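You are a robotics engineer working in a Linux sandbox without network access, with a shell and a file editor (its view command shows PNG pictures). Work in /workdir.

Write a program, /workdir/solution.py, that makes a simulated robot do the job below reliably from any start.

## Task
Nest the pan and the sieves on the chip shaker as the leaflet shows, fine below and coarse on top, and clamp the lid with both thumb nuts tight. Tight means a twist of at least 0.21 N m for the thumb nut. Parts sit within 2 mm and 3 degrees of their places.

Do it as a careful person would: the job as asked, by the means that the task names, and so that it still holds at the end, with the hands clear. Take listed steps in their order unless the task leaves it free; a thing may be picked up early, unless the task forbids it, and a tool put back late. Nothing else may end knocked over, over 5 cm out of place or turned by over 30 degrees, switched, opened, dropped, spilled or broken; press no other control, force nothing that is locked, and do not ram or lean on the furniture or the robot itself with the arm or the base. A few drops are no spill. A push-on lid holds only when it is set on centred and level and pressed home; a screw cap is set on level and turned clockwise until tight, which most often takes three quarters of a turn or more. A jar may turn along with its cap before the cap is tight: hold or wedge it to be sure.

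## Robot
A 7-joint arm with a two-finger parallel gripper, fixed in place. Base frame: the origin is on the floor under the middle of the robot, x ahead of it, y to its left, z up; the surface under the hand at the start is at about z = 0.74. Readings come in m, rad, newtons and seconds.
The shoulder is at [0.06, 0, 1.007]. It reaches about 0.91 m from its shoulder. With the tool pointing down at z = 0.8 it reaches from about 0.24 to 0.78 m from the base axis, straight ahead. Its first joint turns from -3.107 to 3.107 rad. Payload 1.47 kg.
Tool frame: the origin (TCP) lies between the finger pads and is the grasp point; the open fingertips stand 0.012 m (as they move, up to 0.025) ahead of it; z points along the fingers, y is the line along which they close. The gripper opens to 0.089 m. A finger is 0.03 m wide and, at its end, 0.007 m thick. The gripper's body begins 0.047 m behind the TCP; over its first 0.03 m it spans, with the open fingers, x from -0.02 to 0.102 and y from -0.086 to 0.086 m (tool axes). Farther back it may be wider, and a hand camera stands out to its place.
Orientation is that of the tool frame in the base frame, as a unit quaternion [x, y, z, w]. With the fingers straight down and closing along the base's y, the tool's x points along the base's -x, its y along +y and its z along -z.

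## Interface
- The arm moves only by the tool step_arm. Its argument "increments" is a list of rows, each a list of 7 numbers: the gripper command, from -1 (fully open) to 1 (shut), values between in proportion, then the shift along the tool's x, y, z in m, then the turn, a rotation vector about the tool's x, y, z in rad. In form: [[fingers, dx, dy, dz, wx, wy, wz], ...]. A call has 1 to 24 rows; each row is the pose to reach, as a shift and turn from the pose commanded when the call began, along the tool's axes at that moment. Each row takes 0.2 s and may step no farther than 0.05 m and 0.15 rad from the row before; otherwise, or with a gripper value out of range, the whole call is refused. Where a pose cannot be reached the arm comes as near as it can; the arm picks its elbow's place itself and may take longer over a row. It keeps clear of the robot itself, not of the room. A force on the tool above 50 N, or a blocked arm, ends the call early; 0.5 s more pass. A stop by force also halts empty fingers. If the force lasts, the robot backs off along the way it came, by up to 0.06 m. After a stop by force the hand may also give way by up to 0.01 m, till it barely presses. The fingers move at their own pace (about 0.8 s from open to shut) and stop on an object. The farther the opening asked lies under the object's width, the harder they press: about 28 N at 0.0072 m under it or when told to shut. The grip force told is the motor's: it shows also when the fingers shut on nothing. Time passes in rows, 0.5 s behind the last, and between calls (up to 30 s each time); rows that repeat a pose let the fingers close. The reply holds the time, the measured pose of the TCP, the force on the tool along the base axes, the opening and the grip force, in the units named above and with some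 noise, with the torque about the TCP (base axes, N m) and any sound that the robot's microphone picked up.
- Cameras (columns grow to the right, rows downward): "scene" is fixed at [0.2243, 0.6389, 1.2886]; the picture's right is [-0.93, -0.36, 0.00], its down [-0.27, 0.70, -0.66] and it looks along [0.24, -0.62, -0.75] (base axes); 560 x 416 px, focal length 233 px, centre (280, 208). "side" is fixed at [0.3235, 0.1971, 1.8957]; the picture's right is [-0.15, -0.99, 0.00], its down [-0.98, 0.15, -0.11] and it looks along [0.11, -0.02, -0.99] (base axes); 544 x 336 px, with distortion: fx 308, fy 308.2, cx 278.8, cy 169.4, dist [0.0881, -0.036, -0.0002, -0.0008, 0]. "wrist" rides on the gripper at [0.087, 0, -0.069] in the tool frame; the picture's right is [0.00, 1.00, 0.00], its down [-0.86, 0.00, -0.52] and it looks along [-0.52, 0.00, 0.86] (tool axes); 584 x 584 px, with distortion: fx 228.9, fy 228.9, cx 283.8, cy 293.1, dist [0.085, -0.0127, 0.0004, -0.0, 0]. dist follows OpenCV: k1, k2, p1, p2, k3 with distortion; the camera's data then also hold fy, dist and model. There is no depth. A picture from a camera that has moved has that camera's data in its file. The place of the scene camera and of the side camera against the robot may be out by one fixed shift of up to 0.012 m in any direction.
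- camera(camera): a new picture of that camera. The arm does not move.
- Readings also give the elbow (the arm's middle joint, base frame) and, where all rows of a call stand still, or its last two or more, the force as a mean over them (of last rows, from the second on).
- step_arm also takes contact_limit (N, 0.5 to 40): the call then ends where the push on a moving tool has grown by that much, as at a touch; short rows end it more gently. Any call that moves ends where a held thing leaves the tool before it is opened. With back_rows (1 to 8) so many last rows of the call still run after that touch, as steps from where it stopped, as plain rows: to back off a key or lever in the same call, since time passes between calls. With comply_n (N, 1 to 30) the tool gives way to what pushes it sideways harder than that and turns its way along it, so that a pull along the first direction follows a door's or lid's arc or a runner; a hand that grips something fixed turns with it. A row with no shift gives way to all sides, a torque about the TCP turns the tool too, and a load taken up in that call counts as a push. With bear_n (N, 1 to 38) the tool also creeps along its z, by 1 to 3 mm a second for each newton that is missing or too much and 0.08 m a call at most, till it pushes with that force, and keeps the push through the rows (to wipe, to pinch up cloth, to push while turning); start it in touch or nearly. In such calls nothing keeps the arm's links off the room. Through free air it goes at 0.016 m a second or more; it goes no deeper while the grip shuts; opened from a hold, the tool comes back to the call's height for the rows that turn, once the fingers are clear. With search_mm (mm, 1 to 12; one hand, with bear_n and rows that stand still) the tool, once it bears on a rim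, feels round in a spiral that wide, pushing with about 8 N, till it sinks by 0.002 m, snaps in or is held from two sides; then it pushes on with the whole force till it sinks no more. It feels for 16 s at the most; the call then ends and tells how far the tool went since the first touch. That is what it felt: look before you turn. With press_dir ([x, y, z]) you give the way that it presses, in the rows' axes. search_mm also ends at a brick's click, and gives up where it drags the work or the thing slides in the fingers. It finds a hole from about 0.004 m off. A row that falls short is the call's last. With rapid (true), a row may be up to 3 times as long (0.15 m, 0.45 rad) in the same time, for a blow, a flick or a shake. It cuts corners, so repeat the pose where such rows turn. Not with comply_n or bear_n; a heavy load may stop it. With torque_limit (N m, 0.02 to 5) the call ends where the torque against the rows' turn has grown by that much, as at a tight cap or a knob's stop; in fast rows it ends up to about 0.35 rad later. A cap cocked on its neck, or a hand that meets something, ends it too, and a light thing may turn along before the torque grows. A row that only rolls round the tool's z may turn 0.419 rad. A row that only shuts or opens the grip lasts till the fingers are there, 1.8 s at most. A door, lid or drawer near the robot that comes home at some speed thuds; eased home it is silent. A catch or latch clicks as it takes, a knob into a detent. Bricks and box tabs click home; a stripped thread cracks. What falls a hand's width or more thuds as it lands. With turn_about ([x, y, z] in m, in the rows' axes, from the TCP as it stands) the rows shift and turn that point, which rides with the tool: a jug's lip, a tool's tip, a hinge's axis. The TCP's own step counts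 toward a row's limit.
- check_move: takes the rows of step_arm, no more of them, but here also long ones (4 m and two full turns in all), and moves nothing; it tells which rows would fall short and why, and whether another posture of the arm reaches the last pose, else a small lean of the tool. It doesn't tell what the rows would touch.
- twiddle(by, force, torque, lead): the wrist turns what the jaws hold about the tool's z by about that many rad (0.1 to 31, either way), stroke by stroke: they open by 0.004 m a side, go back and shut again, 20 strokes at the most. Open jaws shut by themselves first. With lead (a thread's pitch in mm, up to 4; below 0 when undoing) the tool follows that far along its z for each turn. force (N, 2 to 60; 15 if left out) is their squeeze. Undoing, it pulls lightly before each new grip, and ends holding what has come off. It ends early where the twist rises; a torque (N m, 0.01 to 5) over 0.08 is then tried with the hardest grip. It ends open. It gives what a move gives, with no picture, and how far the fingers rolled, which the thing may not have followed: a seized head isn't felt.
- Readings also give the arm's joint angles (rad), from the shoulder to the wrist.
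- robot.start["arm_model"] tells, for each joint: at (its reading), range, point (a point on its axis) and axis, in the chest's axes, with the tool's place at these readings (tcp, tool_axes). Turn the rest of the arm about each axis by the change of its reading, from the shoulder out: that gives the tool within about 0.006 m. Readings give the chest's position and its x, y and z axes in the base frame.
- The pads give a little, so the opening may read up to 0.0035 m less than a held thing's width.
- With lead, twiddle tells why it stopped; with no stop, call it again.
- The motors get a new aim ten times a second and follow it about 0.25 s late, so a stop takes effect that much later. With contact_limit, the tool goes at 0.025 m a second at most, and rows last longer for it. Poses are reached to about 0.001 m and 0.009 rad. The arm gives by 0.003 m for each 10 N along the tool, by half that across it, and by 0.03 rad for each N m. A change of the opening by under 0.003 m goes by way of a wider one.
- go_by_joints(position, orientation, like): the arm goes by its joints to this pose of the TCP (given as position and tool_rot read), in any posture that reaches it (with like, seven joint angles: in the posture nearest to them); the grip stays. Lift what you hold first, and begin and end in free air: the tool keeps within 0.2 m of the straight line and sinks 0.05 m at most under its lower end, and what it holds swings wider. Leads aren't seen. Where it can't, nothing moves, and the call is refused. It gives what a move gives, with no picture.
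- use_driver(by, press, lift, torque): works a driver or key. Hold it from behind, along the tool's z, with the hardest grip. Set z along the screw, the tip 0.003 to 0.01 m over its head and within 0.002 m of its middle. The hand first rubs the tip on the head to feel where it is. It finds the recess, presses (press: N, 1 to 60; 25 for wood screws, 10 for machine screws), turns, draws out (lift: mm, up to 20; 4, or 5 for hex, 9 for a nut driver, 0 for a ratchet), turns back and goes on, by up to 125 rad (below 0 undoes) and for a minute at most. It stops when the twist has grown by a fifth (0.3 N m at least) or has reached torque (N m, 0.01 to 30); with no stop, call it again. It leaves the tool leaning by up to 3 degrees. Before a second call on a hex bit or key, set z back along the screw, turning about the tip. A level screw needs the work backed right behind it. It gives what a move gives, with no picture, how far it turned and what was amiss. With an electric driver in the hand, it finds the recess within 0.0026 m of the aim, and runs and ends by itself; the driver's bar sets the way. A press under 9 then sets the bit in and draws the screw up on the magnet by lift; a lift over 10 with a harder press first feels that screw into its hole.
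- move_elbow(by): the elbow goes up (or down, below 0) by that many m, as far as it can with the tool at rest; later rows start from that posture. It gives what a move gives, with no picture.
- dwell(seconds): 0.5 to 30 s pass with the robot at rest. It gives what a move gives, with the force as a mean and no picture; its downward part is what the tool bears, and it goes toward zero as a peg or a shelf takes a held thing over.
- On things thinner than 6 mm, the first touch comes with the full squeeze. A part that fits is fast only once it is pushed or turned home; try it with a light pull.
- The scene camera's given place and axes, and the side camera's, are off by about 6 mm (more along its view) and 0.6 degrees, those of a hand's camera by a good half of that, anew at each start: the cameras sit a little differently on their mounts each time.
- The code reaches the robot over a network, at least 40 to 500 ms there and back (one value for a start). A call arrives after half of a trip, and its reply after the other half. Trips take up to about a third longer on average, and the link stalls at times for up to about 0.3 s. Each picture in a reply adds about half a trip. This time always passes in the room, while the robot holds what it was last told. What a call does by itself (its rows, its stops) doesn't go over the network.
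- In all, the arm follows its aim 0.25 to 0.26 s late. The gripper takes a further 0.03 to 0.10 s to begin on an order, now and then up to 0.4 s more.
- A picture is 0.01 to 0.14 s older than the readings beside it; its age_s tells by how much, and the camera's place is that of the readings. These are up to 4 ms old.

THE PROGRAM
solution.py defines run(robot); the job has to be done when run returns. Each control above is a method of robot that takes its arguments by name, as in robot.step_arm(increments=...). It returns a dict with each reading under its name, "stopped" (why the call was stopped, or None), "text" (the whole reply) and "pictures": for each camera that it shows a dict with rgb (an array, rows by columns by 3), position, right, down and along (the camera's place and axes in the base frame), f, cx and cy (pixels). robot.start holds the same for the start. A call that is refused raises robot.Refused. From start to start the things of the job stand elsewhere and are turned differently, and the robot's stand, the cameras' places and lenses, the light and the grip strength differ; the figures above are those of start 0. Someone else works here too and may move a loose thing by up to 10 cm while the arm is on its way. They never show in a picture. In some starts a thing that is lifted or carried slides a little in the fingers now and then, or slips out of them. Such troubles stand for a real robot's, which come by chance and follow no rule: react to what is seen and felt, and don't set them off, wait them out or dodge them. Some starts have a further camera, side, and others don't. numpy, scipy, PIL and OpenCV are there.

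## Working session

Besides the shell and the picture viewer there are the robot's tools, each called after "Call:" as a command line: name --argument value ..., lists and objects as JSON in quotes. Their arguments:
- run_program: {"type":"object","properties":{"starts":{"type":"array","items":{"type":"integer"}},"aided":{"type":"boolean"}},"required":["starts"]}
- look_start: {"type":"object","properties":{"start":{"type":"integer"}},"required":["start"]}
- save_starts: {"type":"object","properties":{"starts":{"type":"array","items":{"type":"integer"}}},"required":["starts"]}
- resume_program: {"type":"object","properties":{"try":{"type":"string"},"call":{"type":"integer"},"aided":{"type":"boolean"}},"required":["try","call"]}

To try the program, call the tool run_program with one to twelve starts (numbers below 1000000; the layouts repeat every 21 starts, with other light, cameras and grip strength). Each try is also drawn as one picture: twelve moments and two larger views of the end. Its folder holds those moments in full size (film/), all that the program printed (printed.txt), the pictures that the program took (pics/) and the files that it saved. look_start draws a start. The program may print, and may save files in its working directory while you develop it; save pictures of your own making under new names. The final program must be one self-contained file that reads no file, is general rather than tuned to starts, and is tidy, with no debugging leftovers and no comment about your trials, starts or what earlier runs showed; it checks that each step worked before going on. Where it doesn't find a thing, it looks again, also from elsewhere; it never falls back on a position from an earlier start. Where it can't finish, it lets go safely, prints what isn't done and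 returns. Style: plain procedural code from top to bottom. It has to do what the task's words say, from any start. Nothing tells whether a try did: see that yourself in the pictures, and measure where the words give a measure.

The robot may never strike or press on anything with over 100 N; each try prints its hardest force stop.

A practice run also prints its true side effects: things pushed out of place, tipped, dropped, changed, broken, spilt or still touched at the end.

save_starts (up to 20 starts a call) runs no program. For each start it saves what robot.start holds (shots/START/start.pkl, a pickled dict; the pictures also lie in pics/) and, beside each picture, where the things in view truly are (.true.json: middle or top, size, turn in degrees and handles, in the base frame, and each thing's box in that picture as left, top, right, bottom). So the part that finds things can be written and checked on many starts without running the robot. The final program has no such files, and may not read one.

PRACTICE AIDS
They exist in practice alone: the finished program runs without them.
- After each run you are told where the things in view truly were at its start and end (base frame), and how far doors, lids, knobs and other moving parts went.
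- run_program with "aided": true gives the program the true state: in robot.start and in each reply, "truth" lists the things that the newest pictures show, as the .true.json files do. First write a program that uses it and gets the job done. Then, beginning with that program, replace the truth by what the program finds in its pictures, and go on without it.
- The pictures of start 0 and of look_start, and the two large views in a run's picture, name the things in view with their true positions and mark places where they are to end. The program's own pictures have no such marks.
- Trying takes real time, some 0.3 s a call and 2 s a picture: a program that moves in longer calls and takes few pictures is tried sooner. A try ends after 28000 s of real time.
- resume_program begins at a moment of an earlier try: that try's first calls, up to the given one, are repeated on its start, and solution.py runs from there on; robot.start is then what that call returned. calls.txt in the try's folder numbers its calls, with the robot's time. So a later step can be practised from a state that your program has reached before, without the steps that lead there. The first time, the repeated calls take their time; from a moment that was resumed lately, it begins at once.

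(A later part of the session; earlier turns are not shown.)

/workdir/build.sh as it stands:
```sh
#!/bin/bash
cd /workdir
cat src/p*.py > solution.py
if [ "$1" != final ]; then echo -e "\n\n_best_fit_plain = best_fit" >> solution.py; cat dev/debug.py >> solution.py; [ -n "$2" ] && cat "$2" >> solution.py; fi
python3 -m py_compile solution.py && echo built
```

```bash
cd /workdir && cat src/p3_plan.py
```

```text
# ---------------------------------------------------------------- the arm's reach and room

DOWN = frame(axes=np.diag([1.0, -1.0, -1.0]))
# The height over the table at which parts are carried.
CARRY = 0.29
# Distances from the shoulder: up to which the hand can turn freely, and from which it has to lean to reach a part.
NEAR, FAR = 0.68, 0.77
# A way that passes closer than this to anything is a last resort.
ROOMY = 0.008
# A bowl settles this much farther from the robot than it is aimed.
CREEP = 0.0004
HOVER_LEANS = (0, 0.08, 0.16, 0.24, 0.32, 0.4)
NUT_LEANS = (0, 0.1, 0.2, 0.3, 0.4, 0.5, 0.6)


def arm(joints):
    """For rows of joint angles: the tool's poses, the joints' centres and their axes."""
    moved = np.tile(np.eye(4), (len(joints), 1, 1))
    centres, axes = [], []
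    for point, axis, angle in zip(S.points, S.axes, (joints - S.at).T):
        centres.append(place(moved, point[None])[:, 0])
        axes.append(moved[:, :3, :3] @ axis)
        step = np.tile(np.eye(4), (len(joints), 1, 1))
        step[:, :3, :3] = Rotation.from_rotvec(angle[:, None] * axis).as_matrix()
        step[:, :3, 3] = point - step[:, :3, :3] @ point
        moved = moved @ step
    return moved @ S.tool_at, np.stack(centres, 1), np.stack(axes, 1)


def bearing(pose):
    return np.arctan2(pose[..., 1, 3] - S.shoulder[1], pose[..., 0, 3] - S.shoulder[0])


def how_far(pose):
    """Horizontal distance from the shoulder."""
    return np.linalg.norm(pose[:2, 3] - S.shoulder[:2])


def postures(poses):
    """Joint angles with the elbow straight up for each pose, and the reach to spare (below 0: out of reach)."""
    joints = np.tile([0, 0.4, 0, 1.5, 0, 1.2, 0], (len(poses), 1))
    joints[:, 0] = bearing(poses)
    joints[:, 6] = wrap(joints[:, 0] - np.arctan2(poses[:, 1, 0] + poses[:, 0, 1], poses[:, 0, 0] - poses[:, 1, 1]))
    used = [0, 1, 3, 4, 5, 6]
    for _ in range(25):
        tools, centres, axes = arm(joints)
        twist = Rotation.from_matrix(poses[:, :3, :3] @ tools[:, :3, :3].swapaxes(1, 2)).as_rotvec()
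        error = np.hstack([poses[:, :3, 3] - tools[:, :3, 3], 0.3 * twist])
        rates = np.concatenate([np.cross(axes, tools[:, None, :3, 3] - centres), 0.3 * axes], 2)[:, used]
        step = np.linalg.solve(rates @ rates.swapaxes(1, 2) + 2e-4 * np.eye(6), rates @ error[..., None])[..., 0]
        joints[:, used] += np.clip(step, -0.25, 0.25)
        joints[:, 3] = np.maximum(joints[:, 3], 0.1)
    inside = ((joints > S.limits[:, 0] + 0.1) & (joints < S.limits[:, 1] - 0.1)).all(1) & (np.abs(joints[:, 6]) < 2.6)
    spare = S.arm_length - 0.010 - np.linalg.norm(centres[:, 5] - S.shoulder, axis=1)
    return joints, np.where(inside & (np.linalg.norm(error, axis=1) < 0.001), spare, -1)


def obstacles(without=None, stack=True):
    """Points on the shaker and on the loose parts; the part at the pose 'without' is left out."""
    fixed = [rectangle(BASE_L, BASE_W, BASE_H, 0.008)]
    fixed += [circle(ROD_R, z, 4, x) for x in (ROD_X, -ROD_X) for z in np.linspace(BASE_H, ROD_H, 20)]
    if stack:
        fixed += [circle(RING_OUT, z, 36) for z in np.arange(max(S.stack, RING_H), BASE_H, -0.015)]
    if S.lid is not None:
        fixed.append(circle(KNOB_R, STACK_H + KNOB_H, 12))
        fixed += [circle(NUT_R, STACK_H + KNOB_H, 12, x) for x in (ROD_X, -ROD_X) if stack]
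    cloud = [place(S.shaker, np.vstack(fixed)[:, :3])]
    for kind, pose in S.loose:
        if without is None or apart(pose, without) > 0.012:
            cloud.append(place(pose, outline(kind, Z)[::2, :3]))
    return np.vstack(cloud)


def room(joints, gap, cloud, loaded=False):
    """The least distance from the hand, its load and the arm to the cloud and the table, over rows of joints."""
    tools, centres, axes = arm(joints)
    boxes = hand_boxes(gap)
    least = place(tools, np.vstack([corners(box) for box in boxes[2:]]))[..., 2].min() - S.table
    if loaded:
        points = place(S.load, hull_points(S.held))
        boxes = np.concatenate([boxes, [[points.min(0), points.max(0)]]])
    local = ((cloud - tools[:, None, :3, 3]) @ tools[:, :3, :3])[:, :, None]
    outside = np.maximum(np.maximum(boxes[:, 0] - local, local - boxes[:, 1]), 0)
    least = min(least, np.linalg.norm(outside, axis=3).min())
    shoulder, elbow, wrist = centres[:, 1], centres[:, 3], centres[:, 5]
    fork = wrist - 0.055 * axes[:, 5]
    for start, end, radius in ((shoulder, elbow, 0.06), (elbow, wrist, 0.048), (fork, fork - 0.12 * axes[:, 4], 0.045)):
        offset, link = cloud - start[:, None], (end - start)[:, None]
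        share = np.clip((offset * link).sum(2) / (link * link).sum(2), 0, 1)
        least = min(least, np.linalg.norm(offset - share[..., None] * link, axis=2).min() - radius)
    return least


def leaned(pose, height, lean):
    """The pose at this height over the table, with the fingers swung away from the robot by lean."""
    angle = bearing(pose)
    axes = turn(lean * np.array([np.sin(angle), -np.cos(angle), 0]))[:3, :3] @ pose[:3, :3]
    return frame((pose[0, 3], pose[1, 3], S.table + height), axes)


def approach(finals, costs, gaps, rise, cloud):
    """The best way down to one of the final tool poses: from carrying height by way of a pose just above it."""
    poses = np.array([[final, raised(final, rise)] + [leaned(final, CARRY, lean) for lean in HOVER_LEANS]
                      for final in finals])
    joints, spare = postures(poses.reshape(-1, 4, 4))
    joints, spare = joints.reshape(len(finals), -1, 7), spare.reshape(len(finals), -1)
    least = spare[:, :2].min(1)
    blocked = np.array([sum(close_to(final, pose, 0.02, 0.35) for pose in S.blocked) for final in finals])
    costs = costs + 0.05 * joints[:, 0, 6] ** 2 + 60 * np.maximum(0.015 - least, 0) + 5 * blocked
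    best = None
    for i in np.argsort(costs):
        if best and costs[i] > best.cost:
            break
        if least[i] < 0 or spare[i, 2:].max() < 0:
            continue
        top = 2 + np.argmax(spare[i, 2:] >= 0)
        path = np.vstack([np.linspace(joints[i, 0], joints[i, 1], 3), np.linspace(joints[i, 1], joints[i, top], 8)[1:]])
        clear = room(path, gaps[i], cloud)
        cost = costs[i] + 100 * max(0.015 - clear, 0) + 1000 * max(ROOMY - clear, 0)
        if clear > 0.003 and (not best or cost < best.cost):
            best = SimpleNamespace(final=poses[i, 0], hover=poses[i, top], gap=gaps[i], cost=cost,
                                   clear=clear, cloud=cloud)
    return best


# ---------------------------------------------------------------- grips

def rim_grip(side):
    """The tool's pose in a bowl's frame, pinching its wall."""
    return frame((0, side * (BOWL_R - BOWL_WALL / 2), BOWL_H + 0.002)) @ DOWN


def knob_grip(floor, lean):
    """The tool's pose around an upright knob or nut, the pads' lower corner just above floor."""
    tip = (0.02 * lean + 0.015 * np.sign(lean) * (np.cos(lean) - 1), 0, floor + 0.015 * abs(np.sin(lean)))
    return frame(tip) @ DOWN @ turn(lean * Y) @ frame(-tip_reach(0.028) * Z)


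def nut_grip(lean):
    return knob_grip(0.004, lean)


def corner_grip(lean):
    """The tool's pose over a spot, the pads' lower corner just above it."""
    return frame(0.0025 * Z) @ DOWN @ turn(lean * Y) @ frame((0.015 * np.sign(lean), 0, -tip_reach(0.028)))


def righting_grip(pose):
    """A grip on a fallen nut that leans so far over that the hand can give it a quarter turn towards upright."""
    return inverse(pose) @ righted(pose) @ turn(np.pi * Z) @ corner_grip(1.05)


def grips(kind, pose, goal):
    """The ways to hold a part: cost and the tool's pose in its frame. Steep ones only serve to bring it nearer."""
    steep = () if on_shaker(goal) else (0.75, 0.9)
    if kind in BOWLS:
        return [(0, rim_grip(side)) for side in (1, -1)]
    if tipped(pose):
        return [(abs(lean), inverse(pose) @ righted(pose) @ turn(yaw * Z) @ corner_grip(lean))
                for lean in (0, 0.15, 0.3, -0.3, 0.6) for yaw in (0, np.pi)]
    if kind == 'nut':
        return [(4 * lean if lean >= 0 else 3, nut_grip(lean)) for lean in NUT_LEANS + steep + (-0.15, -0.3)]
    return [(4 * lean + np.cos(yaw) ** 2, turn(yaw * Z) @ knob_grip(0.011, lean))
            for lean in (0, 0.1, 0.2, 0.3, 0.4) + steep for yaw in np.arange(12) * np.pi / 12]


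def alike(kind, pose):
    """The part's pose turned about its upright axis, by the steps that leave a standing part about the same."""
    count = {'lid': 2, 'nut': 36}.get(kind, 24)
    return [pose @ turn(2 * np.pi * k / count * np.round(Z @ pose[:3, :3])) for k in range(count)]


def grip_width(kind):
    return {'nut': 0.029, 'lid': 0.025}.get(kind, 0.004)


def open_gap(kind):
    return 0.03 if kind in BOWLS else 0.048


def way_to_take(kind, pose, grip):
    """The way down to the part, or None. A nut is best taken on its flats.

    A far bowl is pinched with the hand leaning in over it; it then swings into line with the pads.
    """
    pads, options = frame(0.016 * Z), []
    for lean in np.arange(10 if kind in BOWLS else 1) * 0.1:
        leaning = grip @ pads @ turn(-np.sign(grip[1, 3]) * lean * X) @ inverse(pads)
        options += [(same @ leaning, 3 * lean + 0.3 * (kind == 'nut' and k % 3 > 0), open_gap(kind) + 0.01 * lean)
                    for k, same in enumerate([pose] if tipped(pose) == 1 else alike(kind, pose))]
    finals, costs, gaps = map(np.array, zip(*options))
    return approach(finals, costs, gaps, 0.055, obstacles(pose, stack=kind == 'nut' or not on_shaker(pose)))


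def corrected(way, kind, pose, seen):
    """The way's final pose for the part as it is seen; the hand turns with the part only if it has room to."""
    if kind not in BOWLS:
        turned = approach((seen @ inverse(pose) @ way.final)[None], np.zeros(1), [way.gap], 0.055, way.cloud)
        if turned and turned.clear > min(way.clear - 0.001, ROOMY):
            return turned.final
    return frame((seen - pose)[:3, 3]) @ way.final


def way_inward(way):
    """The way up with a part held at the edge of the reach, once it is brought nearer just above the table."""
    cloud, ways = obstacles(), [way]
    for heading in bearing(way.final) + span(0.8, 0.4):
        for length in np.arange(1, 6) * 0.03:
            final = frame((-length * np.cos(heading), -length * np.sin(heading), 0.006)) @ way.final
            if room(postures(final[None])[0], grip_width(S.held), cloud, loaded=True) < ROOMY:
                break
            ways.append(approach(final[None], np.zeros(1), [way.gap], 0.055, cloud))
    return min(filter(None, ways), key=lambda way: how_far(way.final) + 0.02 * way.cost)


def way_to_drag(nut):
    """The way down to pinch a nut with the edge of the pads, from the robot's side if there is room; or None."""
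    spot, options = righted(nut)[:3, 3], []
    for swerve, back, lean in itertools.product(span(3, 0.2), (0.022, 0.028), (-0.35, -0.2, -0.05, 0.15, 0.3)):
        edge = upright(spot, bearing(nut) + swerve) @ frame(-back * X) @ turn(np.pi * (lean < 0) * Z)
        options.append((edge @ corner_grip(lean), abs(swerve) + 1200 * back - 2 * abs(lean), open_gap('nut')))
    return approach(*map(np.array, zip(*options)), 0.055, obstacles(nut))


def on_shaker(pose):
    return apart(pose, S.shaker) < 0.08


def way_to_put(kind, goal, grip):
    """The way to the goal, with the part turned so that it is ready for what comes next; or None.

    On its rod a nut is to be screwed, and on its side it is to be taken again and righted.
    """
    goals = alike(kind, goal)
    costs = np.zeros(len(goals))
    if tipped(goal) == 1:
        takes = [way_to_take(kind, same, righting_grip(same)) for same in goals]
        costs = np.array([take.cost if take else 100 for take in takes])
    if kind == 'nut' and on_shaker(goal):
        high, low = turning_range(goal, grip)
        if high - low < 0.8:
            return None
        shares = np.linspace(0, 0.6, 6)
        goals = [upright(goal[:3, 3], high - share * (high - low)) for share in shares]
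        costs = shares + max(1.7 - (high - low), 0)
    gaps = np.full(len(goals), open_gap(kind))
    return approach(np.array(goals) @ grip, costs, gaps, 0.03, obstacles(stack=not on_shaker(goal)))


def choose_grip(kind, pose, goal):
    """The way to take the part, with a grip that also lets it be put at its goal; None if there is none."""
    best, options = None, grips(kind, pose, goal) if tipped(goal) == tipped(pose) else [(0, righting_grip(pose))]
    for cost, grip in sorted(options, key=lambda option: option[0]):
        if best and cost > best.cost - 0.2:
            break
        put = way_to_put(kind, goal, grip)
        take = put and way_to_take(kind, pose, grip)
        if take and (not best or cost + put.cost + take.cost < best.cost):
            best = take
            best.cost, best.grip, best.goal = cost + put.cost + take.cost, grip, goal
    return best


def plan(kind, pose, goal):
    """The way to take the part to its goal or, if no grip serves for both ends, to a free spot; or None.

    A nut that has fallen over is put down a quarter turn nearer to upright.
    """
    ends = [lying(free_spot(pose), tipped(pose) - k) for k in (1, 0)] if tipped(pose) else [goal, free_spot()]
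    return next(filter(None, (choose_grip(kind, pose, end) for end in ends)), None)


def turning_range(nut, grip):
    """The widest range of yaws, highest first, in which the hand can turn the nut with this grip."""
    yaws = bearing(nut) + span(1.9, 0.1) - yaw_of(grip @ DOWN)
    cloud = obstacles(stack=False)
    joints, spare = postures(np.array([upright(nut[:3, 3], yaw) @ grip for yaw in yaws]))
    good = [more > 0.004 and room(row[None], open_gap('nut'), cloud) > 0.004 for row, more in zip(joints, spare)]
    runs = [list(run) for ok, run in itertools.groupby(range(len(yaws)), key=good.__getitem__) if ok]
    run = max(runs, key=len, default=[0])
    return yaws[run[-1]], yaws[run[0]]


def turning_grip(nut):
    """The most upright grip that leaves room for good strokes, and its range of yaws."""
    for lean in NUT_LEANS:
        high, low = turning_range(nut, nut_grip(lean))
        if high - low > 1.65:
            return nut_grip(lean), high, low
    raise Failed('the hand cannot turn the nut where it is')


def goal_of(index):
    """Where the part with this index in PARTS is to be put; a nut's goal is where it starts on its rod."""
    if index < LID:
        inward = (S.shoulder - S.shaker[:3, 3]) * (1, 1, 0) / how_far(S.shaker)
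        return frame(CREEP * inward) @ raised(S.shaker, BASE_H + index * (BOWL_H - SKIRT))
    if index == LID:
        return raised(S.shaker, STACK_H)
    return S.shaker @ frame((ROD_X if index == FIRST_NUT else -ROD_X, 0, ROD_H - LEAD_IN))


def free_spot(part=None):
    """A clear place within easy reach, among the places where the parts stood and so on the table.

    Given the pose of a part that is to go there, it is the nearest such place.
    """
    cloud = obstacles(part)[:, :2]
    spots = np.array([a + share * (b - a) for a, b in itertools.combinations(S.on_table, 2)
                      for share in np.linspace(0, 1, 13)])
    clear = np.linalg.norm(spots[:, None] - cloud, axis=2).min(1)
    out = np.linalg.norm(spots - S.shoulder[:2], axis=1)
    from_shaker = np.linalg.norm(spots - S.shaker[:2, 3], axis=1)
    merit = np.minimum(clear, 0.12) - np.maximum(np.abs(out - 0.57) - 0.04, 0) - np.maximum(0.22 - from_shaker, 0)
    if part is not None:
        merit -= 0.03 * np.linalg.norm(spots - part[:2, 3], axis=1)
    return upright((*spots[np.argmax(merit)], S.table))
```

```bash
cd /workdir && cat src/p4_act.py
```

```text
# ---------------------------------------------------------------- moving

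def hand():
    return frame(S.reading['position'], Rotation.from_quat(S.reading['tool_rot']).as_matrix())


def command(name, aim, **arguments):
    """Run a control that takes the hand to aim; notices when the part has left the fingers.

    Rows count from the pose last commanded, so that is kept in S.aim.
    """
    S.reading = getattr(S.robot, name)(**arguments)
    relaxed = hand() @ frame(-(S.reading['ft_force'] @ hand()[:3, :3]) * (0.00015, 0.00015, 0.0003))
    S.aim = aim if not S.reading['stopped'] and close_to(aim, relaxed, 0.002, 0.03) else relaxed
    if S.held and S.reading['finger_gap'] < 0.6 * grip_width(S.held):
        S.loose.append((S.held, upright((*(hand() @ S.load)[:2, 3], S.table))))
        S.held = None
        raise Lost
    return S.reading['stopped']


def step(rows, **options):
    """Run rows of shifts and turns with the fingers as they were last set."""
    fingers = float(np.clip(1 - 2 * S.gap / FULL_GAP, -1, 1))
    increments = [[fingers, *np.round(row, 6).tolist()] for row in rows]
    return command('step_arm', nudged(S.aim, rows[-1]), increments=increments, **options)


def set_gap(gap):
    if gap != S.gap:
        S.gap = gap
        step(np.zeros((2, 6)))


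def move(target, pace=0.03, **options):
    """Go straight to the pose, at most pace in a row; tells why it stopped early, if it did."""
    for _ in range(6):
        way = between(S.aim, target)
        count = int(max(np.linalg.norm(way[:3]) / pace, np.linalg.norm(way[3:]) / 0.12)) + 1
        rows = [way * k / count for k in range(1, min(count, 23) + 1)]
        stopped = step(rows + rows[-1:], **options)
        if stopped or count <= 23:
            break
    return stopped


def lift(height, pace=0.015, **options):
    return move(raised(S.aim, height), pace, **options)


def rise():
    """Go up to carrying height, leaning the hand as far as the reach calls for."""
    here = S.aim
    if here[2, 3] < S.table + CARRY - 0.01:
        tops = np.array([leaned(here, CARRY, lean) for lean in HOVER_LEANS])
        top = tops[np.argmax(postures(tops)[1] >= 0)]
        if not close_to(here, top, 1, 0.02):
            lift(min(0.03, S.table + CARRY - here[2, 3]))
        move(top)


def travel(target):
    """Go by the joints to a pose at carrying height or above, over the top where something is in the way."""
    rise()
    if close_to(hand(), target, 0.004, 0.03):
        return
    start, end = np.array(S.reading['joint angles']), postures(target[None])[0][0]
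    legs = [(target, end)]
    path = np.linspace(start, end, 25)[2:-2]
    if S.shaker is not None and room(path, S.reading['finger_gap'], obstacles(), loaded=bool(S.held)) < 0.012:
        middle = arm((start + end)[None] / 2)[0][0]
        out = middle[:2, 3] - S.shoulder[:2]
        middle[:3, 3] = (*(S.shoulder[:2] + out * min(1, 0.58 / np.linalg.norm(out))), S.table + CARRY + 0.09)
        legs.insert(0, (middle, postures(middle[None])[0][0]))
    for pose, joints in legs:
        try:
            command('go_by_joints', pose, position=pose[:3, 3].tolist(), like=joints.tolist(),
                    orientation=Rotation.from_matrix(pose[:3, :3]).as_quat().tolist())
        except S.robot.Refused:
            move(pose)
    if not close_to(hand(), target, 0.01, 0.1):
        raise Failed('the arm did not get where it was sent')


# ---------------------------------------------------------------- keeping track of the things

def snapshot():
    return make_view(S.robot.camera(camera='wrist')['pictures']['wrist'], S.reading)


def see_load(view):
    """Measure how the part sits in the fingers, where it may have slid or swivelled; tells whether it shows."""
    pads = frame(0.012 * Z)
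    slides = spread(view.hand @ pads, span(0.008, 0.002), [0], span(0.012, 0.002), [0], span(0.42, 0.07), [0])
    slack = np.array([0.005, 0.0002, 0.005, 0.005, 0.1, 0.02]) if S.held == 'nut' else FREE
    pose, score = check_fit(view, S.held, view.hand @ S.load, slides @ inverse(pads) @ S.load, slack)
    load = inverse(view.hand) @ pose
    if S.held == 'lid':
        # The pads centre the knob between them more exactly than the picture tells.
        load[1, 3] = 0
    # A nut is too small for its distance to be told well: it has moved only if it has done so across the view.
    sight = (S.load - S.mount)[:3, 3]
    across = np.linalg.norm(np.cross((load - S.load)[:3, 3], sight)) / np.linalg.norm(sight)
    if score > THERE and (S.held != 'nut' or across > 0.0015 or tilt_of(inverse(S.load) @ load) > 0.1):
        S.load = load
    return score > THERE


def look():
    """A picture of the room; a held part is measured in it and then left out."""
    view = snapshot()
    if S.held:
        view.shows_load = see_load(view)
        hide_load(view)
    return view


def note_parts(views):
    """Update the loose parts from these views; gives those that were seen."""
    seen, kept = [], []
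    for kind in dict.fromkeys(S.left):
        wanted = S.left.count(kind) - (S.held == kind)
        found = find(views, kind)[:wanted]
        others = [pose for name, pose in S.loose if name == kind and all(apart(pose, new) > 0.02 for new in found)]
        others.sort(key=lambda pose: len(showing(views, kind, pose)))
        seen += [(kind, pose) for pose in found]
        kept += [(kind, pose) for pose in others[:wanted - len(found)]]
    S.loose = seen + kept
    return seen


def note_shaker(views):
    """Update the shaker's pose from these views, with its rods in the same order; tells whether it was seen."""
    for pose in find(views, 'shaker')[:1]:
        if S.shaker is not None and abs(wrap(yaw_of(pose) - yaw_of(S.shaker))) > np.pi / 2:
            pose = pose @ turn(np.pi * Z)
        S.shaker = pose
        return True
    return False


def outlook(angle, out, height, lean):
    """A pose to look from: at this bearing, distance from the shoulder and height, leaning away from the robot."""
    position = (*(S.shoulder[:2] + out * np.array([np.cos(angle), np.sin(angle)])), S.table + height)
    return upright(position, angle) @ DOWN @ turn(lean * Y)


def survey(needed):
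    """With the hand empty, look over the table from more and more places till the needed things are all seen."""
    rounds = ([outlook(angle, 0.50, 0.38, 0.35) for angle in np.linspace(-1.0, 1.0, 4)],
              [outlook(angle, 0.34, 0.36, 0.20) for angle in np.linspace(-1.2, 1.2, 5)],
              [outlook(angle, 0.68, 0.36, 0.50) for angle in np.linspace(-1.3, 1.3, 6)])
    views = []
    for poses in rounds:
        rise()
        set_gap(FULL_GAP if views else 0.01)
        for pose in poses[::-1] if bearing(hand()) > 0 else poses:
            travel(pose)
            views.append(look())
        names = ['shaker'] if 'shaker' in needed and note_shaker(views) else []
        names += [kind for kind, _ in note_parts(views)]
        missing = [kind for kind in needed if names.count(kind) < needed.count(kind)]
        if not missing:
            return views
    raise Failed(f'the {missing[0]} is not to be seen')


def shaker_views():
    """Pictures of the shaker from above, with the camera on three sides of it."""
    views = []
    for swing in (1.9, 0, -1.9):
        height = CARRY + 0.02 * bool(S.stack or S.held)
        travel(outlook(bearing(S.shaker), min(how_far(S.shaker), 0.63), height, 0) @ turn(swing * Z))
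        views.append(look())
    return views


def take_stock():
    """Find the shaker and all the parts, and calibrate the wrist camera on them."""
    views = survey(['shaker', *PARTS]) + shaker_views()
    S.shaker, *poses = calibrate(views, [('shaker', S.shaker)] + S.loose)
    S.loose = [(kind, pose) for (kind, _), pose in zip(S.loose, poses)]
    S.on_table = [pose[:2, 3] for pose in poses]


def shaker_stays(view):
    """Whether the shaker is where it was; if this picture leaves a doubt, it is found and measured anew."""
    pose, score = fit_near([view], 'shaker', S.shaker, 0.006)
    if score > THERE and close_to(pose, S.shaker, 0.002, 0.03):
        return True
    before, views = S.shaker, shaker_views()
    pose, score = fit_near(views, 'shaker', before, 0.012, span(0.06, 0.03))
    if score < SEEN:
        if not note_shaker(views):
            set_aside(free_spot())
            survey(['shaker'])
        pose, score = fit_near(shaker_views(), 'shaker', S.shaker, 0.012, span(0.06, 0.03))
    S.shaker = before if close_to(pose, before, 0.001, 0.015) else pose
    if not S.held:
        raise Lost
    return False


def see_on_stack(view, kind, goal):
    """The pose of a bowl or the lid that lies at about its goal, or None."""
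    offsets, tilts = span(0.009, 0.003), span(0.12, 0.06)
    guesses = spread(goal, offsets, offsets, [0, 0.004, 0.008], tilts, tilts, [0])
    pose, score = check_fit(view, kind, goal, guesses, FREE)
    return pose if score > THERE and colour_share(view, kind, pose) > 0.5 else None


# ---------------------------------------------------------------- taking a part

def nearest(kind, near):
    return min((pose for name, pose in S.loose if name == kind), key=lambda pose: apart(pose, near))


def locate(kind, goal, near):
    """Bring the hand over the loose part of this kind that is nearest to a pose; gives its pose as seen from there."""
    for _ in range(8):
        pose = nearest(kind, near)
        way = plan(kind, righted(pose), goal)
        out = np.clip(how_far(pose), 0.35, 0.63)
        travel(way.hover if way else outlook(bearing(pose), out, 0.33, 0.2 + 1.5 * max(how_far(pose) - out, 0)))
        view = look()
        askew = see_on_stack(view, kind, goal) if kind != 'nut' and on_shaker(pose) else None
        if askew is not None:
            pose[:] = askew
            return pose
        note_parts([view])
        if nearest(kind, pose) is pose:
            survey([kind] * S.left.count(kind))
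        elif apart(nearest(kind, pose), pose) < 0.02:
            # Whether a fallen nut is upside down shows only from close by.
            if way and kind == 'nut' and S.fallen and tipped(nearest(kind, pose)) != 1:
                move(raised(way.final, 0.07))
                note_parts([look()])
            return nearest(kind, pose)
    raise Failed(f'the {kind} does not stay where it is seen')


def descend(final):
    """Lower the open fingers around a part; a way that turns out to be blocked is remembered."""
    move(raised(final, 0.035))
    if move(final, 0.005, contact_limit=4) and (hand() - final)[2, 3] > 0.002:
        S.blocked.append(final)
        raise Lost


def grasp(kind, pose, way):
    """From above, take a last look at the part, close the fingers on it and lift it off; gives the pose to rise to."""
    set_gap(way.gap)
    travel(way.hover)
    move(raised(way.final, 0.055))
    yaws = {'lid': span(0.06, 0.03), 'nut': span(0.17, 0.17)}.get(kind, [0])
    seen, score = fit_near([look()], kind, pose, 0.006, yaws)
    if score < THERE:
        raise Lost
    final = corrected(way, kind, pose, seen)
    descend(final)
    set_gap(0)
    if abs(S.reading['finger_gap'] / grip_width(kind) - 1) > (1.2 if kind in BOWLS else 0.15):
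        raise Lost
    S.held, S.load = kind, frame((inverse(hand()) @ final)[:3, 3] * (1, 0, 1)) @ inverse(way.grip)
    S.loose = [(name, other) for name, other in S.loose if other is not pose]
    if how_far(pose) > FAR:
        way = way_inward(way)
        move(way.final, 0.015)
    lift(0.055)
    if not look().shows_load:
        lift(-0.055, 0.004, contact_limit=3)
        let_go()
        S.loose.append((kind, pose))
        raise Lost
    return way.hover


def drag_out(nut):
    """Drag a nut that lies too close to something into the open, where it can be gripped."""
    way = way_to_drag(nut)
    if not way:
        raise Failed('the nut cannot be reached')
    set_gap(way.gap)
    travel(way.hover)
    descend(way.final)
    set_gap(0)
    away = (way.final - righted(nut))[:3, 3] * (1, 1, 0)
    move(frame(0.05 * away / np.linalg.norm(away)) @ raised(way.final, 0.001), 0.005, contact_limit=8)
    set_gap(way.gap)
    lift(0.05)


def fetch(kind, goal, near):
    """Pick a part up for its goal; where the plan has a stop on the way, it is put down there."""
    pose = locate(kind, goal, near)
    way = plan(kind, pose, goal)
    if kind == 'nut' and (not way or any(apart(pose, blocked) < 0.03 for blocked in S.blocked)):
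        drag_out(pose)
        raise Lost
    if not way:
        raise Failed(f'the {kind} cannot be reached with a grip that is clear of the other things')
    top = grasp(kind, pose, way)
    # A nut rolls far if it falls, so it stays low while it is only shifted or turned over on the table.
    if kind != 'nut' or on_shaker(way.goal) or how_far(pose) > NEAR:
        move(top)
    if way.goal is not goal:
        set_aside(way.goal)
        raise Lost


def let_go():
    kind, S.held = S.held, None
    set_gap(open_gap(kind))


def get_clear(kind):
    """After a miss or a slip, open the fingers and go up."""
    set_gap(open_gap(kind))
    rise()


# ---------------------------------------------------------------- putting a part in its place

# Where to try a part that does not go into its seat, around where the seat is taken to be.
PROBES = np.vstack([np.zeros(6), circle(0.0012, 0, 6), circle(0.0024, 0, 10)])[:, :3]


def above(goal):
    """How far the held part is above its goal."""
    return (hand() @ S.load - goal)[2, 3]


def put(pose, pace=0.03, **options):
    """Move the held part to this pose."""
    return move(pose @ inverse(S.load), pace, **options)


def bring(index):
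    """Carry the held part over its place on the shaker; gives that place, turned as suits the arm."""
    checked = False
    for _ in range(3):
        way = way_to_put(S.held, goal_of(index), inverse(S.load))
        if not way:
            break
        goal = way.final @ S.load
        travel(way.hover)
        if checked or shaker_stays(look()):
            return goal
        checked = True
    set_aside(free_spot())
    raise Lost


def insert(goal, depth):
    """Lower the held bowl or lid into its seat, which it enters depth above the goal."""
    put(raised(goal, depth + 0.012))
    for count, offset in enumerate(PROBES):
        if count % 4 == 0:
            look()
        put(raised(frame(offset) @ goal, depth + 0.003))
        put(raised(frame(offset) @ goal, -0.001), 0.0015, contact_limit=3)
        if above(goal) < depth - 0.003:
            break
        lift(0.003)
    else:
        lift(0.012)
        set_aside(free_spot())
        raise Lost
    for _ in range(3):
        if above(goal) < 0.003 and apart(hand() @ S.load, goal) < 0.0009:
            break
        put(raised(goal, max(above(goal), 0.002)), 0.001, contact_limit=3)
        lift(-0.001 - above(goal), 0.0015, contact_limit=3)


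def stack(index):
    """Seat the held bowl or lid on the shaker's axis, let go of it and see that it sits right."""
    kind, goal = S.held, bring(index)
    insert(goal, ROD_H - STACK_H - LID_H if kind == 'lid' else SKIRT)
    let_go()
    lift(0.05)
    pose = see_on_stack(look(), kind, goal)
    allowed = 0.0018 if kind == 'lid' else 0.0015
    if pose is None or apart(pose, goal) > allowed or (pose - goal)[2, 3] > 0.003 or tilt_of(pose) > 0.045:
        S.loose.append((kind, goal))
        raise Lost
    return pose


def carry_low(target):
    """Take a nut just above the table straight to this tool pose, if the way is clear; tells whether it got there."""
    if S.held == 'nut' and S.aim[2, 3] < S.table + CARRY / 2:
        poses = [nudged(S.aim, share * between(S.aim, target)) for share in np.linspace(0, 1, 30)]
        joints, spare = postures(np.array(poses))
        if spare.min() >= 0 and room(joints, grip_width('nut'), obstacles(), loaded=True) > 0.012:
            move(target, 0.02)
    return close_to(hand(), target, 0.01, 0.1)


def set_aside(spot):
    """Put the held part down on the table."""
    kind = S.held
    way = way_to_put(kind, spot, inverse(S.load))
    if not way:
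        raise Failed(f'there is no room to put the {kind} down')
    spot = way.final @ S.load
    if not carry_low(raised(way.final, 0.055)):
        travel(way.hover)
    look()
    put(raised(spot, 0.02))
    lift(-0.024, 0.002, contact_limit=3)
    let_go()
    S.loose.append((kind, spot))
    lift(0.05)


# ---------------------------------------------------------------- the nuts

SEAT_H = STACK_H + BAR_H
# The torque that a nut has to bear, with a margin over the 0.21 N m that count as tight.
TIGHT = 0.29


def swing(axis, angle, pace, **options):
    """Turn the hand about the upright line through axis, anticlockwise from above; gives the angle turned."""
    rolls = tilt_of(S.aim) < 0.02 and np.linalg.norm((S.aim[:3, 3] - axis)[:2]) < 0.0012
    count = int(abs(angle) / (pace if rolls else min(pace, 0.14))) + 1
    turned, stopped = 0, None
    for rows in np.array_split(np.full(count, angle / count), max(count // 24, int(abs(angle) / 3.15)) + 1):
        start = S.aim
        centre = np.zeros(3) if rolls else place(inverse(start), axis[None])[0]
        spins = np.outer(np.cumsum(rows), -Z if rolls else Z @ start[:3, :3])
        rows = np.hstack([centre - Rotation.from_rotvec(spins).apply(centre), spins])
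        stopped = step([*rows, rows[-1]], **options)
        turned += wrap(yaw_of(S.aim @ inverse(start)) - np.sign(angle)) + np.sign(angle)
        if stopped:
            break
    return turned, stopped


def swing_to(axis, yaw, grip, high, low):
    """Turn the hand within its range till the grip's nut has this yaw."""
    middle = (high + low) / 2
    angle = yaw - middle - wrap(yaw_of(S.aim @ inverse(grip)) - middle)
    if abs(angle) > 0.05:
        swing(axis, angle, 0.4)


def screwed(nut, angle):
    """The nut's pose after a clockwise turn by angle."""
    return nudged(nut, (0, 0, -PITCH * angle / (2 * np.pi), 0, 0, -angle))


def start_nut(index):
    """Set the held nut on its rod and turn it till the thread holds it against a light pull; gives its pose."""
    goal = bring(index)
    for attempt in range(4):
        put(raised(goal, LEAD_IN + 0.012))
        look()
        high, low = turning_range(goal, inverse(S.load))
        goal = upright(goal[:3, 3], high)
        put(raised(goal, LEAD_IN + 0.005))
        put(raised(goal, -0.005), 0.0015, contact_limit=3)
        if above(goal) > 0.0015 or attempt:
            step(np.zeros((2, 6)), bear_n=8, search_mm=5 + attempt, press_dir=(-Z @ hand()[:3, :3]).tolist())
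        axis = (goal if apart(hand() @ S.load, goal) > 0.001 else hand() @ S.load)[:3, 3]
        lift(-0.002, 0.001, contact_limit=3)
        turned, _ = swing(axis, -min(high - low, np.pi), 0.14, torque_limit=0.15)
        if lift(0.012, 0.001, contact_limit=5):
            let_go()
            return screwed(goal, -turned)
        swing(axis, -turned, 0.4)
    set_aside(free_spot())
    raise Lost


def see_nut(views, nut):
    """The nut's pose on its rod, from these views."""
    guesses = spread(nut, [0], [0], span(0.006, 0.001), [0], [0], [-0.17, 0, 0.17])
    seen, score = best_fit(views, 'nut', guesses, FREE * (0, 0, 1, 0, 0, 1))
    if score < SEEN:
        raise Failed('a nut is not on its rod')
    return seen


def twist(nut):
    """The torque with which the nut resists a clockwise turn."""
    return (S.reading['ft_torque'] + np.cross((hand() - nut)[:3, 3], S.reading['ft_force']))[2]


def stroke(nut, turning, angle, pace, torque):
    """Grip the nut on two flats and turn it clockwise; gives its new pose and whether it bore the torque."""
    grip, high, low = turning
    start = high - (high - yaw_of(nut)) % FLAT
    nut = upright(nut[:3, 3], start)
    swing_to(nut[:3, 3], start, *turning)
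    if not close_to(S.aim, nut @ grip, 0.0005, 0.01):
        move(nut @ grip)
    set_gap(0)
    if abs(S.reading['finger_gap'] - grip_width('nut')) > 0.004:
        raise Failed('a nut is not on its rod')
    limit = float(max(torque - twist(nut), 0.1))
    turned, stopped = swing(nut[:3, 3], -min(angle, start - low, np.pi), pace, torque_limit=limit)
    return screwed(nut, -turned), bool(stopped)


def run_down(nut):
    """Turn the nut down its rod till it all but touches the lid's bar; gives its new pose."""
    turning, stops = turning_grip(nut), 0
    move(upright(nut[:3, 3], yaw_of(hand() @ DOWN)) @ turning[0])
    for _ in range(60):
        left = (nut[2, 3] - S.table - SEAT_H) / PITCH * 2 * np.pi - 0.5
        if left < 0.1 or stops == 2:
            return nut
        nut, stopped = stroke(nut, turning, left, 0.28, 0.2)
        set_gap(0.044)
        stops = stops + 1 if stopped else 0
    raise Failed('a nut does not go down its rod')


def tighten(nut):
    """Go to the nut and turn it a little; tells whether it bore the torque, in which case it gets a firm last turn."""
    turning = grip, high, low = turning_grip(nut)
    if apart(hand(), nut) > 0.03:
        finals = np.array([upright(nut[:3, 3], yaw) @ grip for yaw in np.linspace(high, (high + low) / 2, 5)])
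        way = approach(finals, np.arange(5.0), [open_gap('nut')] * 5, 0.03, obstacles(stack=False))
        if not way:
            raise Failed('a nut cannot be reached on its rod')
        travel(way.hover)
        move(raised(way.final, 0.02))
        move(way.final, 0.004, contact_limit=4)
    _, bore = stroke(upright(nut[:3, 3], yaw_of(see_nut([look()], nut))), turning, 0.38, 0.03, TIGHT)
    if bore:
        swing(nut[:3, 3], -0.2, 0.08)
    set_gap(0.044)
    return bore


def clamp():
    """Tighten the nuts by turns, so that the lid stays level, till each has borne the torque four times."""
    borne = [0, 0]
    for index in [1, 0] * 20:
        borne[index] += tighten(S.nuts[index])
        if min(borne) >= 4:
            return
    raise Failed('the nuts do not get tight')
```

```bash
cd /workdir && cat src/p5_setup.py; ./build.sh dbg dev/ex19.py
```

```text
# ---------------------------------------------------------------- the job

def set_up(robot):
    """Take the arm's and the wrist camera's data from the start."""
    start = robot.start
    model, picture = start['arm_model'], start['pictures']['wrist']
    # The last reading, and the opening and the pose last commanded.
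    S.robot, S.reading, S.gap = robot, start, start['finger_gap']
    S.aim = hand()
    # The arm's joints.
    chest = frame(start['chest position'])
    S.at, S.limits, S.axes = (np.array(model[key], float) for key in ('at', 'range', 'axis'))
    S.axes /= np.linalg.norm(S.axes, axis=1, keepdims=True)
    S.points = place(chest, np.array(model['point']))
    S.tool_at = chest @ frame(model['tcp'], Rotation.from_matrix(np.transpose(model['tool_axes'])).as_matrix())
    S.shoulder = S.points[1]
    S.arm_length = np.linalg.norm(np.diff(S.points[[1, 3, 5]], axis=0), axis=1).sum()
    # The wrist camera's pose on the hand.
    S.mount = inverse(hand()) @ frame(picture['position'], camera_axes(picture))
    S.told_axes = S.mount[:3, :3].copy()
    # The table's height, the shaker's pose, the height of the stack, the lid's pose on the shaker, the nuts on it.
    S.table, S.shaker, S.stack, S.lid, S.nuts = TABLE_Z, None, 0, None, []
    # The parts still to be fitted, where they are, where they first stood, and whether a nut may have fallen over.
    S.left, S.loose, S.on_table, S.fallen = list(PARTS), [], [], False
    # The part in the fingers, its pose in the tool frame, and the tool poses that something kept the hand from.
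    S.held, S.load, S.blocked = None, None, []


def persist(kind, action, argument):
    """Do the action, again if the part is missed or slips; gives its result."""
    for _ in range(20):
        try:
            return action(argument)
        except Lost:
            S.fallen |= kind == 'nut'
            get_clear(kind)
    raise Failed(f'the {kind} could not be brought to its place')


def barred_nuts():
    """The poses of the nuts that the finished stack would leave no roomy way to."""
    S.stack, S.lid = STACK_H, frame(STACK_H * Z)
    ways = [(pose, plan(kind, pose, goal_of(FIRST_NUT))) for kind, pose in S.loose if kind == 'nut']
    S.stack, S.lid = 0, None
    return [pose for pose, way in ways if not way or way.clear < ROOMY]


def bring_closer(nut):
    fetch('nut', free_spot(), nut)
    set_aside(free_spot())


def fit_part(index):
    fetch(PARTS[index], goal_of(index), goal_of(index))
    return start_nut(index) if PARTS[index] == 'nut' else stack(index)


def check_work():
    """With the hand clear, see that the lid lies level on the stack and that both nuts are down on it."""
    views = shaker_views()
    lid, score = best_fit(views, 'lid', (S.shaker @ S.lid)[None], FREE)
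    if score < THERE or not close_to(lid, goal_of(LID), 0.003, np.pi) or tilt_of(lid) > 0.05:
        raise Failed('the lid does not sit right')
    for nut in S.nuts:
        if abs((see_nut(views, nut) - nut)[2, 3]) > 0.003:
            raise Failed('a nut is not down on the lid')


def give_up():
    """Put down what the hand holds: on a free spot or, if that cannot be, on whatever is below."""
    for put_down in (lambda: set_aside(free_spot()), lambda: lift(-CARRY - 0.1, 0.005, contact_limit=3)):
        try:
            if S.held:
                put_down()
        except (Failed, Lost, S.robot.Refused):
            continue
    S.held = None
    set_gap(max(S.gap, 0.048))


def do_job():
    lift(max(0, S.table + 0.36 - hand()[2, 3]), 0.03)
    take_stock()
    for nut in barred_nuts():
        persist('nut', bring_closer, nut)
    for index, kind in enumerate(PARTS):
        pose = persist(kind, fit_part, index)
        S.left.remove(kind)
        if kind in BOWLS:
            S.stack = goal_of(index)[2, 3] - S.table + BOWL_H
        elif kind == 'lid':
            S.lid = inverse(S.shaker) @ upright((*pose[:2, 3], S.table + STACK_H), yaw_of(pose))
        else:
            S.nuts.append(run_down(pose))
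    clamp()
    check_work()


def run(robot):
    set_up(robot)
    try:
        do_job()
        print('Done: the stack is nested and both nuts are tight.')
    except (Failed, robot.Refused) as reason:
        undone = [f'fitting the {kind}' for kind in S.left] + ['clamping the lid']
        print(f"Stopped: {reason}. Not done: {', '.join(undone)}.")
        give_up()
        rise()
built
```

Call:
run_program --starts '[2,17]' --aided true

```text
start 2: the program ran to its end; ended at 887 s after 503 calls; force stops 0; side effects: none; picture: runs/045_start2/film.png
truly, at the start (base frame, m): chip shaker middle [0.47, -0.367, 0.844], turned 175.0 degrees; catch pan middle [0.649, -0.476, 0.761], turned 88.0 degrees; fine sieve middle [0.603, 0.085, 0.761], turned -95.0 degrees; medium sieve middle [0.503, -0.677, 0.761], turned -3.0 degrees; coarse sieve middle [0.763, -0.075, 0.761], turned -119.0 degrees; clamp lid middle [0.343, -0.129, 0.755], turned 69.0 degrees; thumb nut middle [0.616, -0.311, 0.748], turned -163.0 degrees; thumb nut middle [0.424, -0.537, 0.748], turned -74.0 degrees
truly, at the end (base frame, m): chip shaker middle [0.47, -0.367, 0.844], turned 175.0 degrees; catch pan middle [0.47, -0.367, 0.807], turned 37.0 degrees; fine sieve middle [0.47, -0.367, 0.841], turned -131.0 degrees; medium sieve middle [0.47, -0.368, 0.875], turned -70.0 degrees; coarse sieve middle [0.47, -0.368, 0.909], turned -169.0 degrees; clamp lid middle [0.47, -0.368, 0.945], turned -5.0 degrees; thumb nut middle [0.628, -0.196, 0.748], turned -35.0 degrees; thumb nut middle [0.424, -0.537, 0.748], turned -74.0 degrees; leaflet middle [0.83, -0.416, 0.873], turned -94.0 degrees
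SCENE 1 False (((0.442, -0.237, 0.754), 90, 28.0), 0.058, -57)
  recovered, blocked 0
SCENE 1 False (((0.51, -0.248, 0.754), 90, -20.0), 0.052, 75)
  recovered, blocked 0
SCENE 1 True (((0.68, -0.272, 0.754), 90, -142.0), 0.06, 42)
  recovered, blocked 0
SCENE 0 True (((0.682, -0.275, 0.748), 0, -29.0), 0.057, -25)
  recovered, blocked 0
Done: the stack is nested and both nuts are tight.
end t 887.4 views 114 cpu 97

start 17: the program ran to its end; ended at 968 s after 534 calls; force stops 0; side effects: none; picture: runs/045_start17/film.png
truly, at the start (base frame, m): chip shaker middle [0.567, 0.084, 0.844], turned -86.0 degrees; catch pan middle [0.402, 0.113, 0.761], turned -148.0 degrees; fine sieve middle [0.782, 0.343, 0.761], turned 24.0 degrees; medium sieve middle [0.636, -0.294, 0.761], turned -146.0 degrees; coarse sieve middle [0.726, 0.112, 0.761], turned -66.0 degrees; clamp lid middle [0.463, 0.299, 0.755], turned 17.0 degrees; thumb nut middle [0.702, -0.064, 0.748], turned -18.0 degrees; thumb nut middle [0.486, -0.185, 0.748], turned -66.0 degrees
truly, at the end (base frame, m): chip shaker middle [0.567, 0.084, 0.844], turned -86.0 degrees; catch pan middle [0.567, 0.084, 0.807], turned -67.0 degrees; fine sieve middle [0.567, 0.084, 0.841], turned 12.0 degrees; medium sieve middle [0.566, 0.084, 0.875], turned -65.0 degrees; coarse sieve middle [0.567, 0.084, 0.909], turned -47.0 degrees; clamp lid middle [0.567, 0.084, 0.945], turned -86.0 degrees; thumb nut middle [0.582, -0.263, 0.754], turned 59.0 degrees; thumb nut middle [0.57, 0.314, 0.748], turned 167.0 degrees
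SCENE 1 False (((0.567, -0.027, 0.754), 90, 15.0), 0.011, -79)
  dragged
  recovered, blocked 0
SCENE 1 False (((0.578, -0.024, 0.754), 90, -176.0), 0.008, -90)
  dragged
  recovered, blocked 0
SCENE 1 True (((0.82, -0.074, 0.754), 90, -91.0), 0.003, -90)
  dragged
  recovered, blocked 1
SCENE 0 True (((0.776, -0.064, 0.748), 0, 157.0), 0.047, -22)
  recovered, blocked 1
Done: the stack is nested and both nuts are tight.
end t 967.6 views 116 cpu 164
```

```bash
cd /workdir && ./build.sh final && cp solution.py dev/final_046.py && awk 'length>120' solution.py | wc -l && grep -n "truth\|open(\|_D\.\|debug\|pickle\|print(" solution.py; python3 -m pyflakes solution.py 2>&1 | head; python3 - <<'E'
import ast,re
src=open('/workdir/solution.py').read()
t=ast.parse(src)
names=[n.name for n in t.body if isinstance(n,(ast.FunctionDef,ast.ClassDef))]
for n in t.body:
    if isinstance(n,ast.Assign):
        for x in ast.walk(n.targets[0]):
            if isinstance(x,ast.Name): names.append(x.id)
print([n for n in names if len(re.findall(r'\b'+n+r'\b',src))<2])
E
```

```text
built
0
1564:        print('Done: the stack is nested and both nuts are tight.')
1567:        print(f"Stopped: {reason}. Not done: {', '.join(undone)}.")
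python3.13: No module named pyflakes
[]
```

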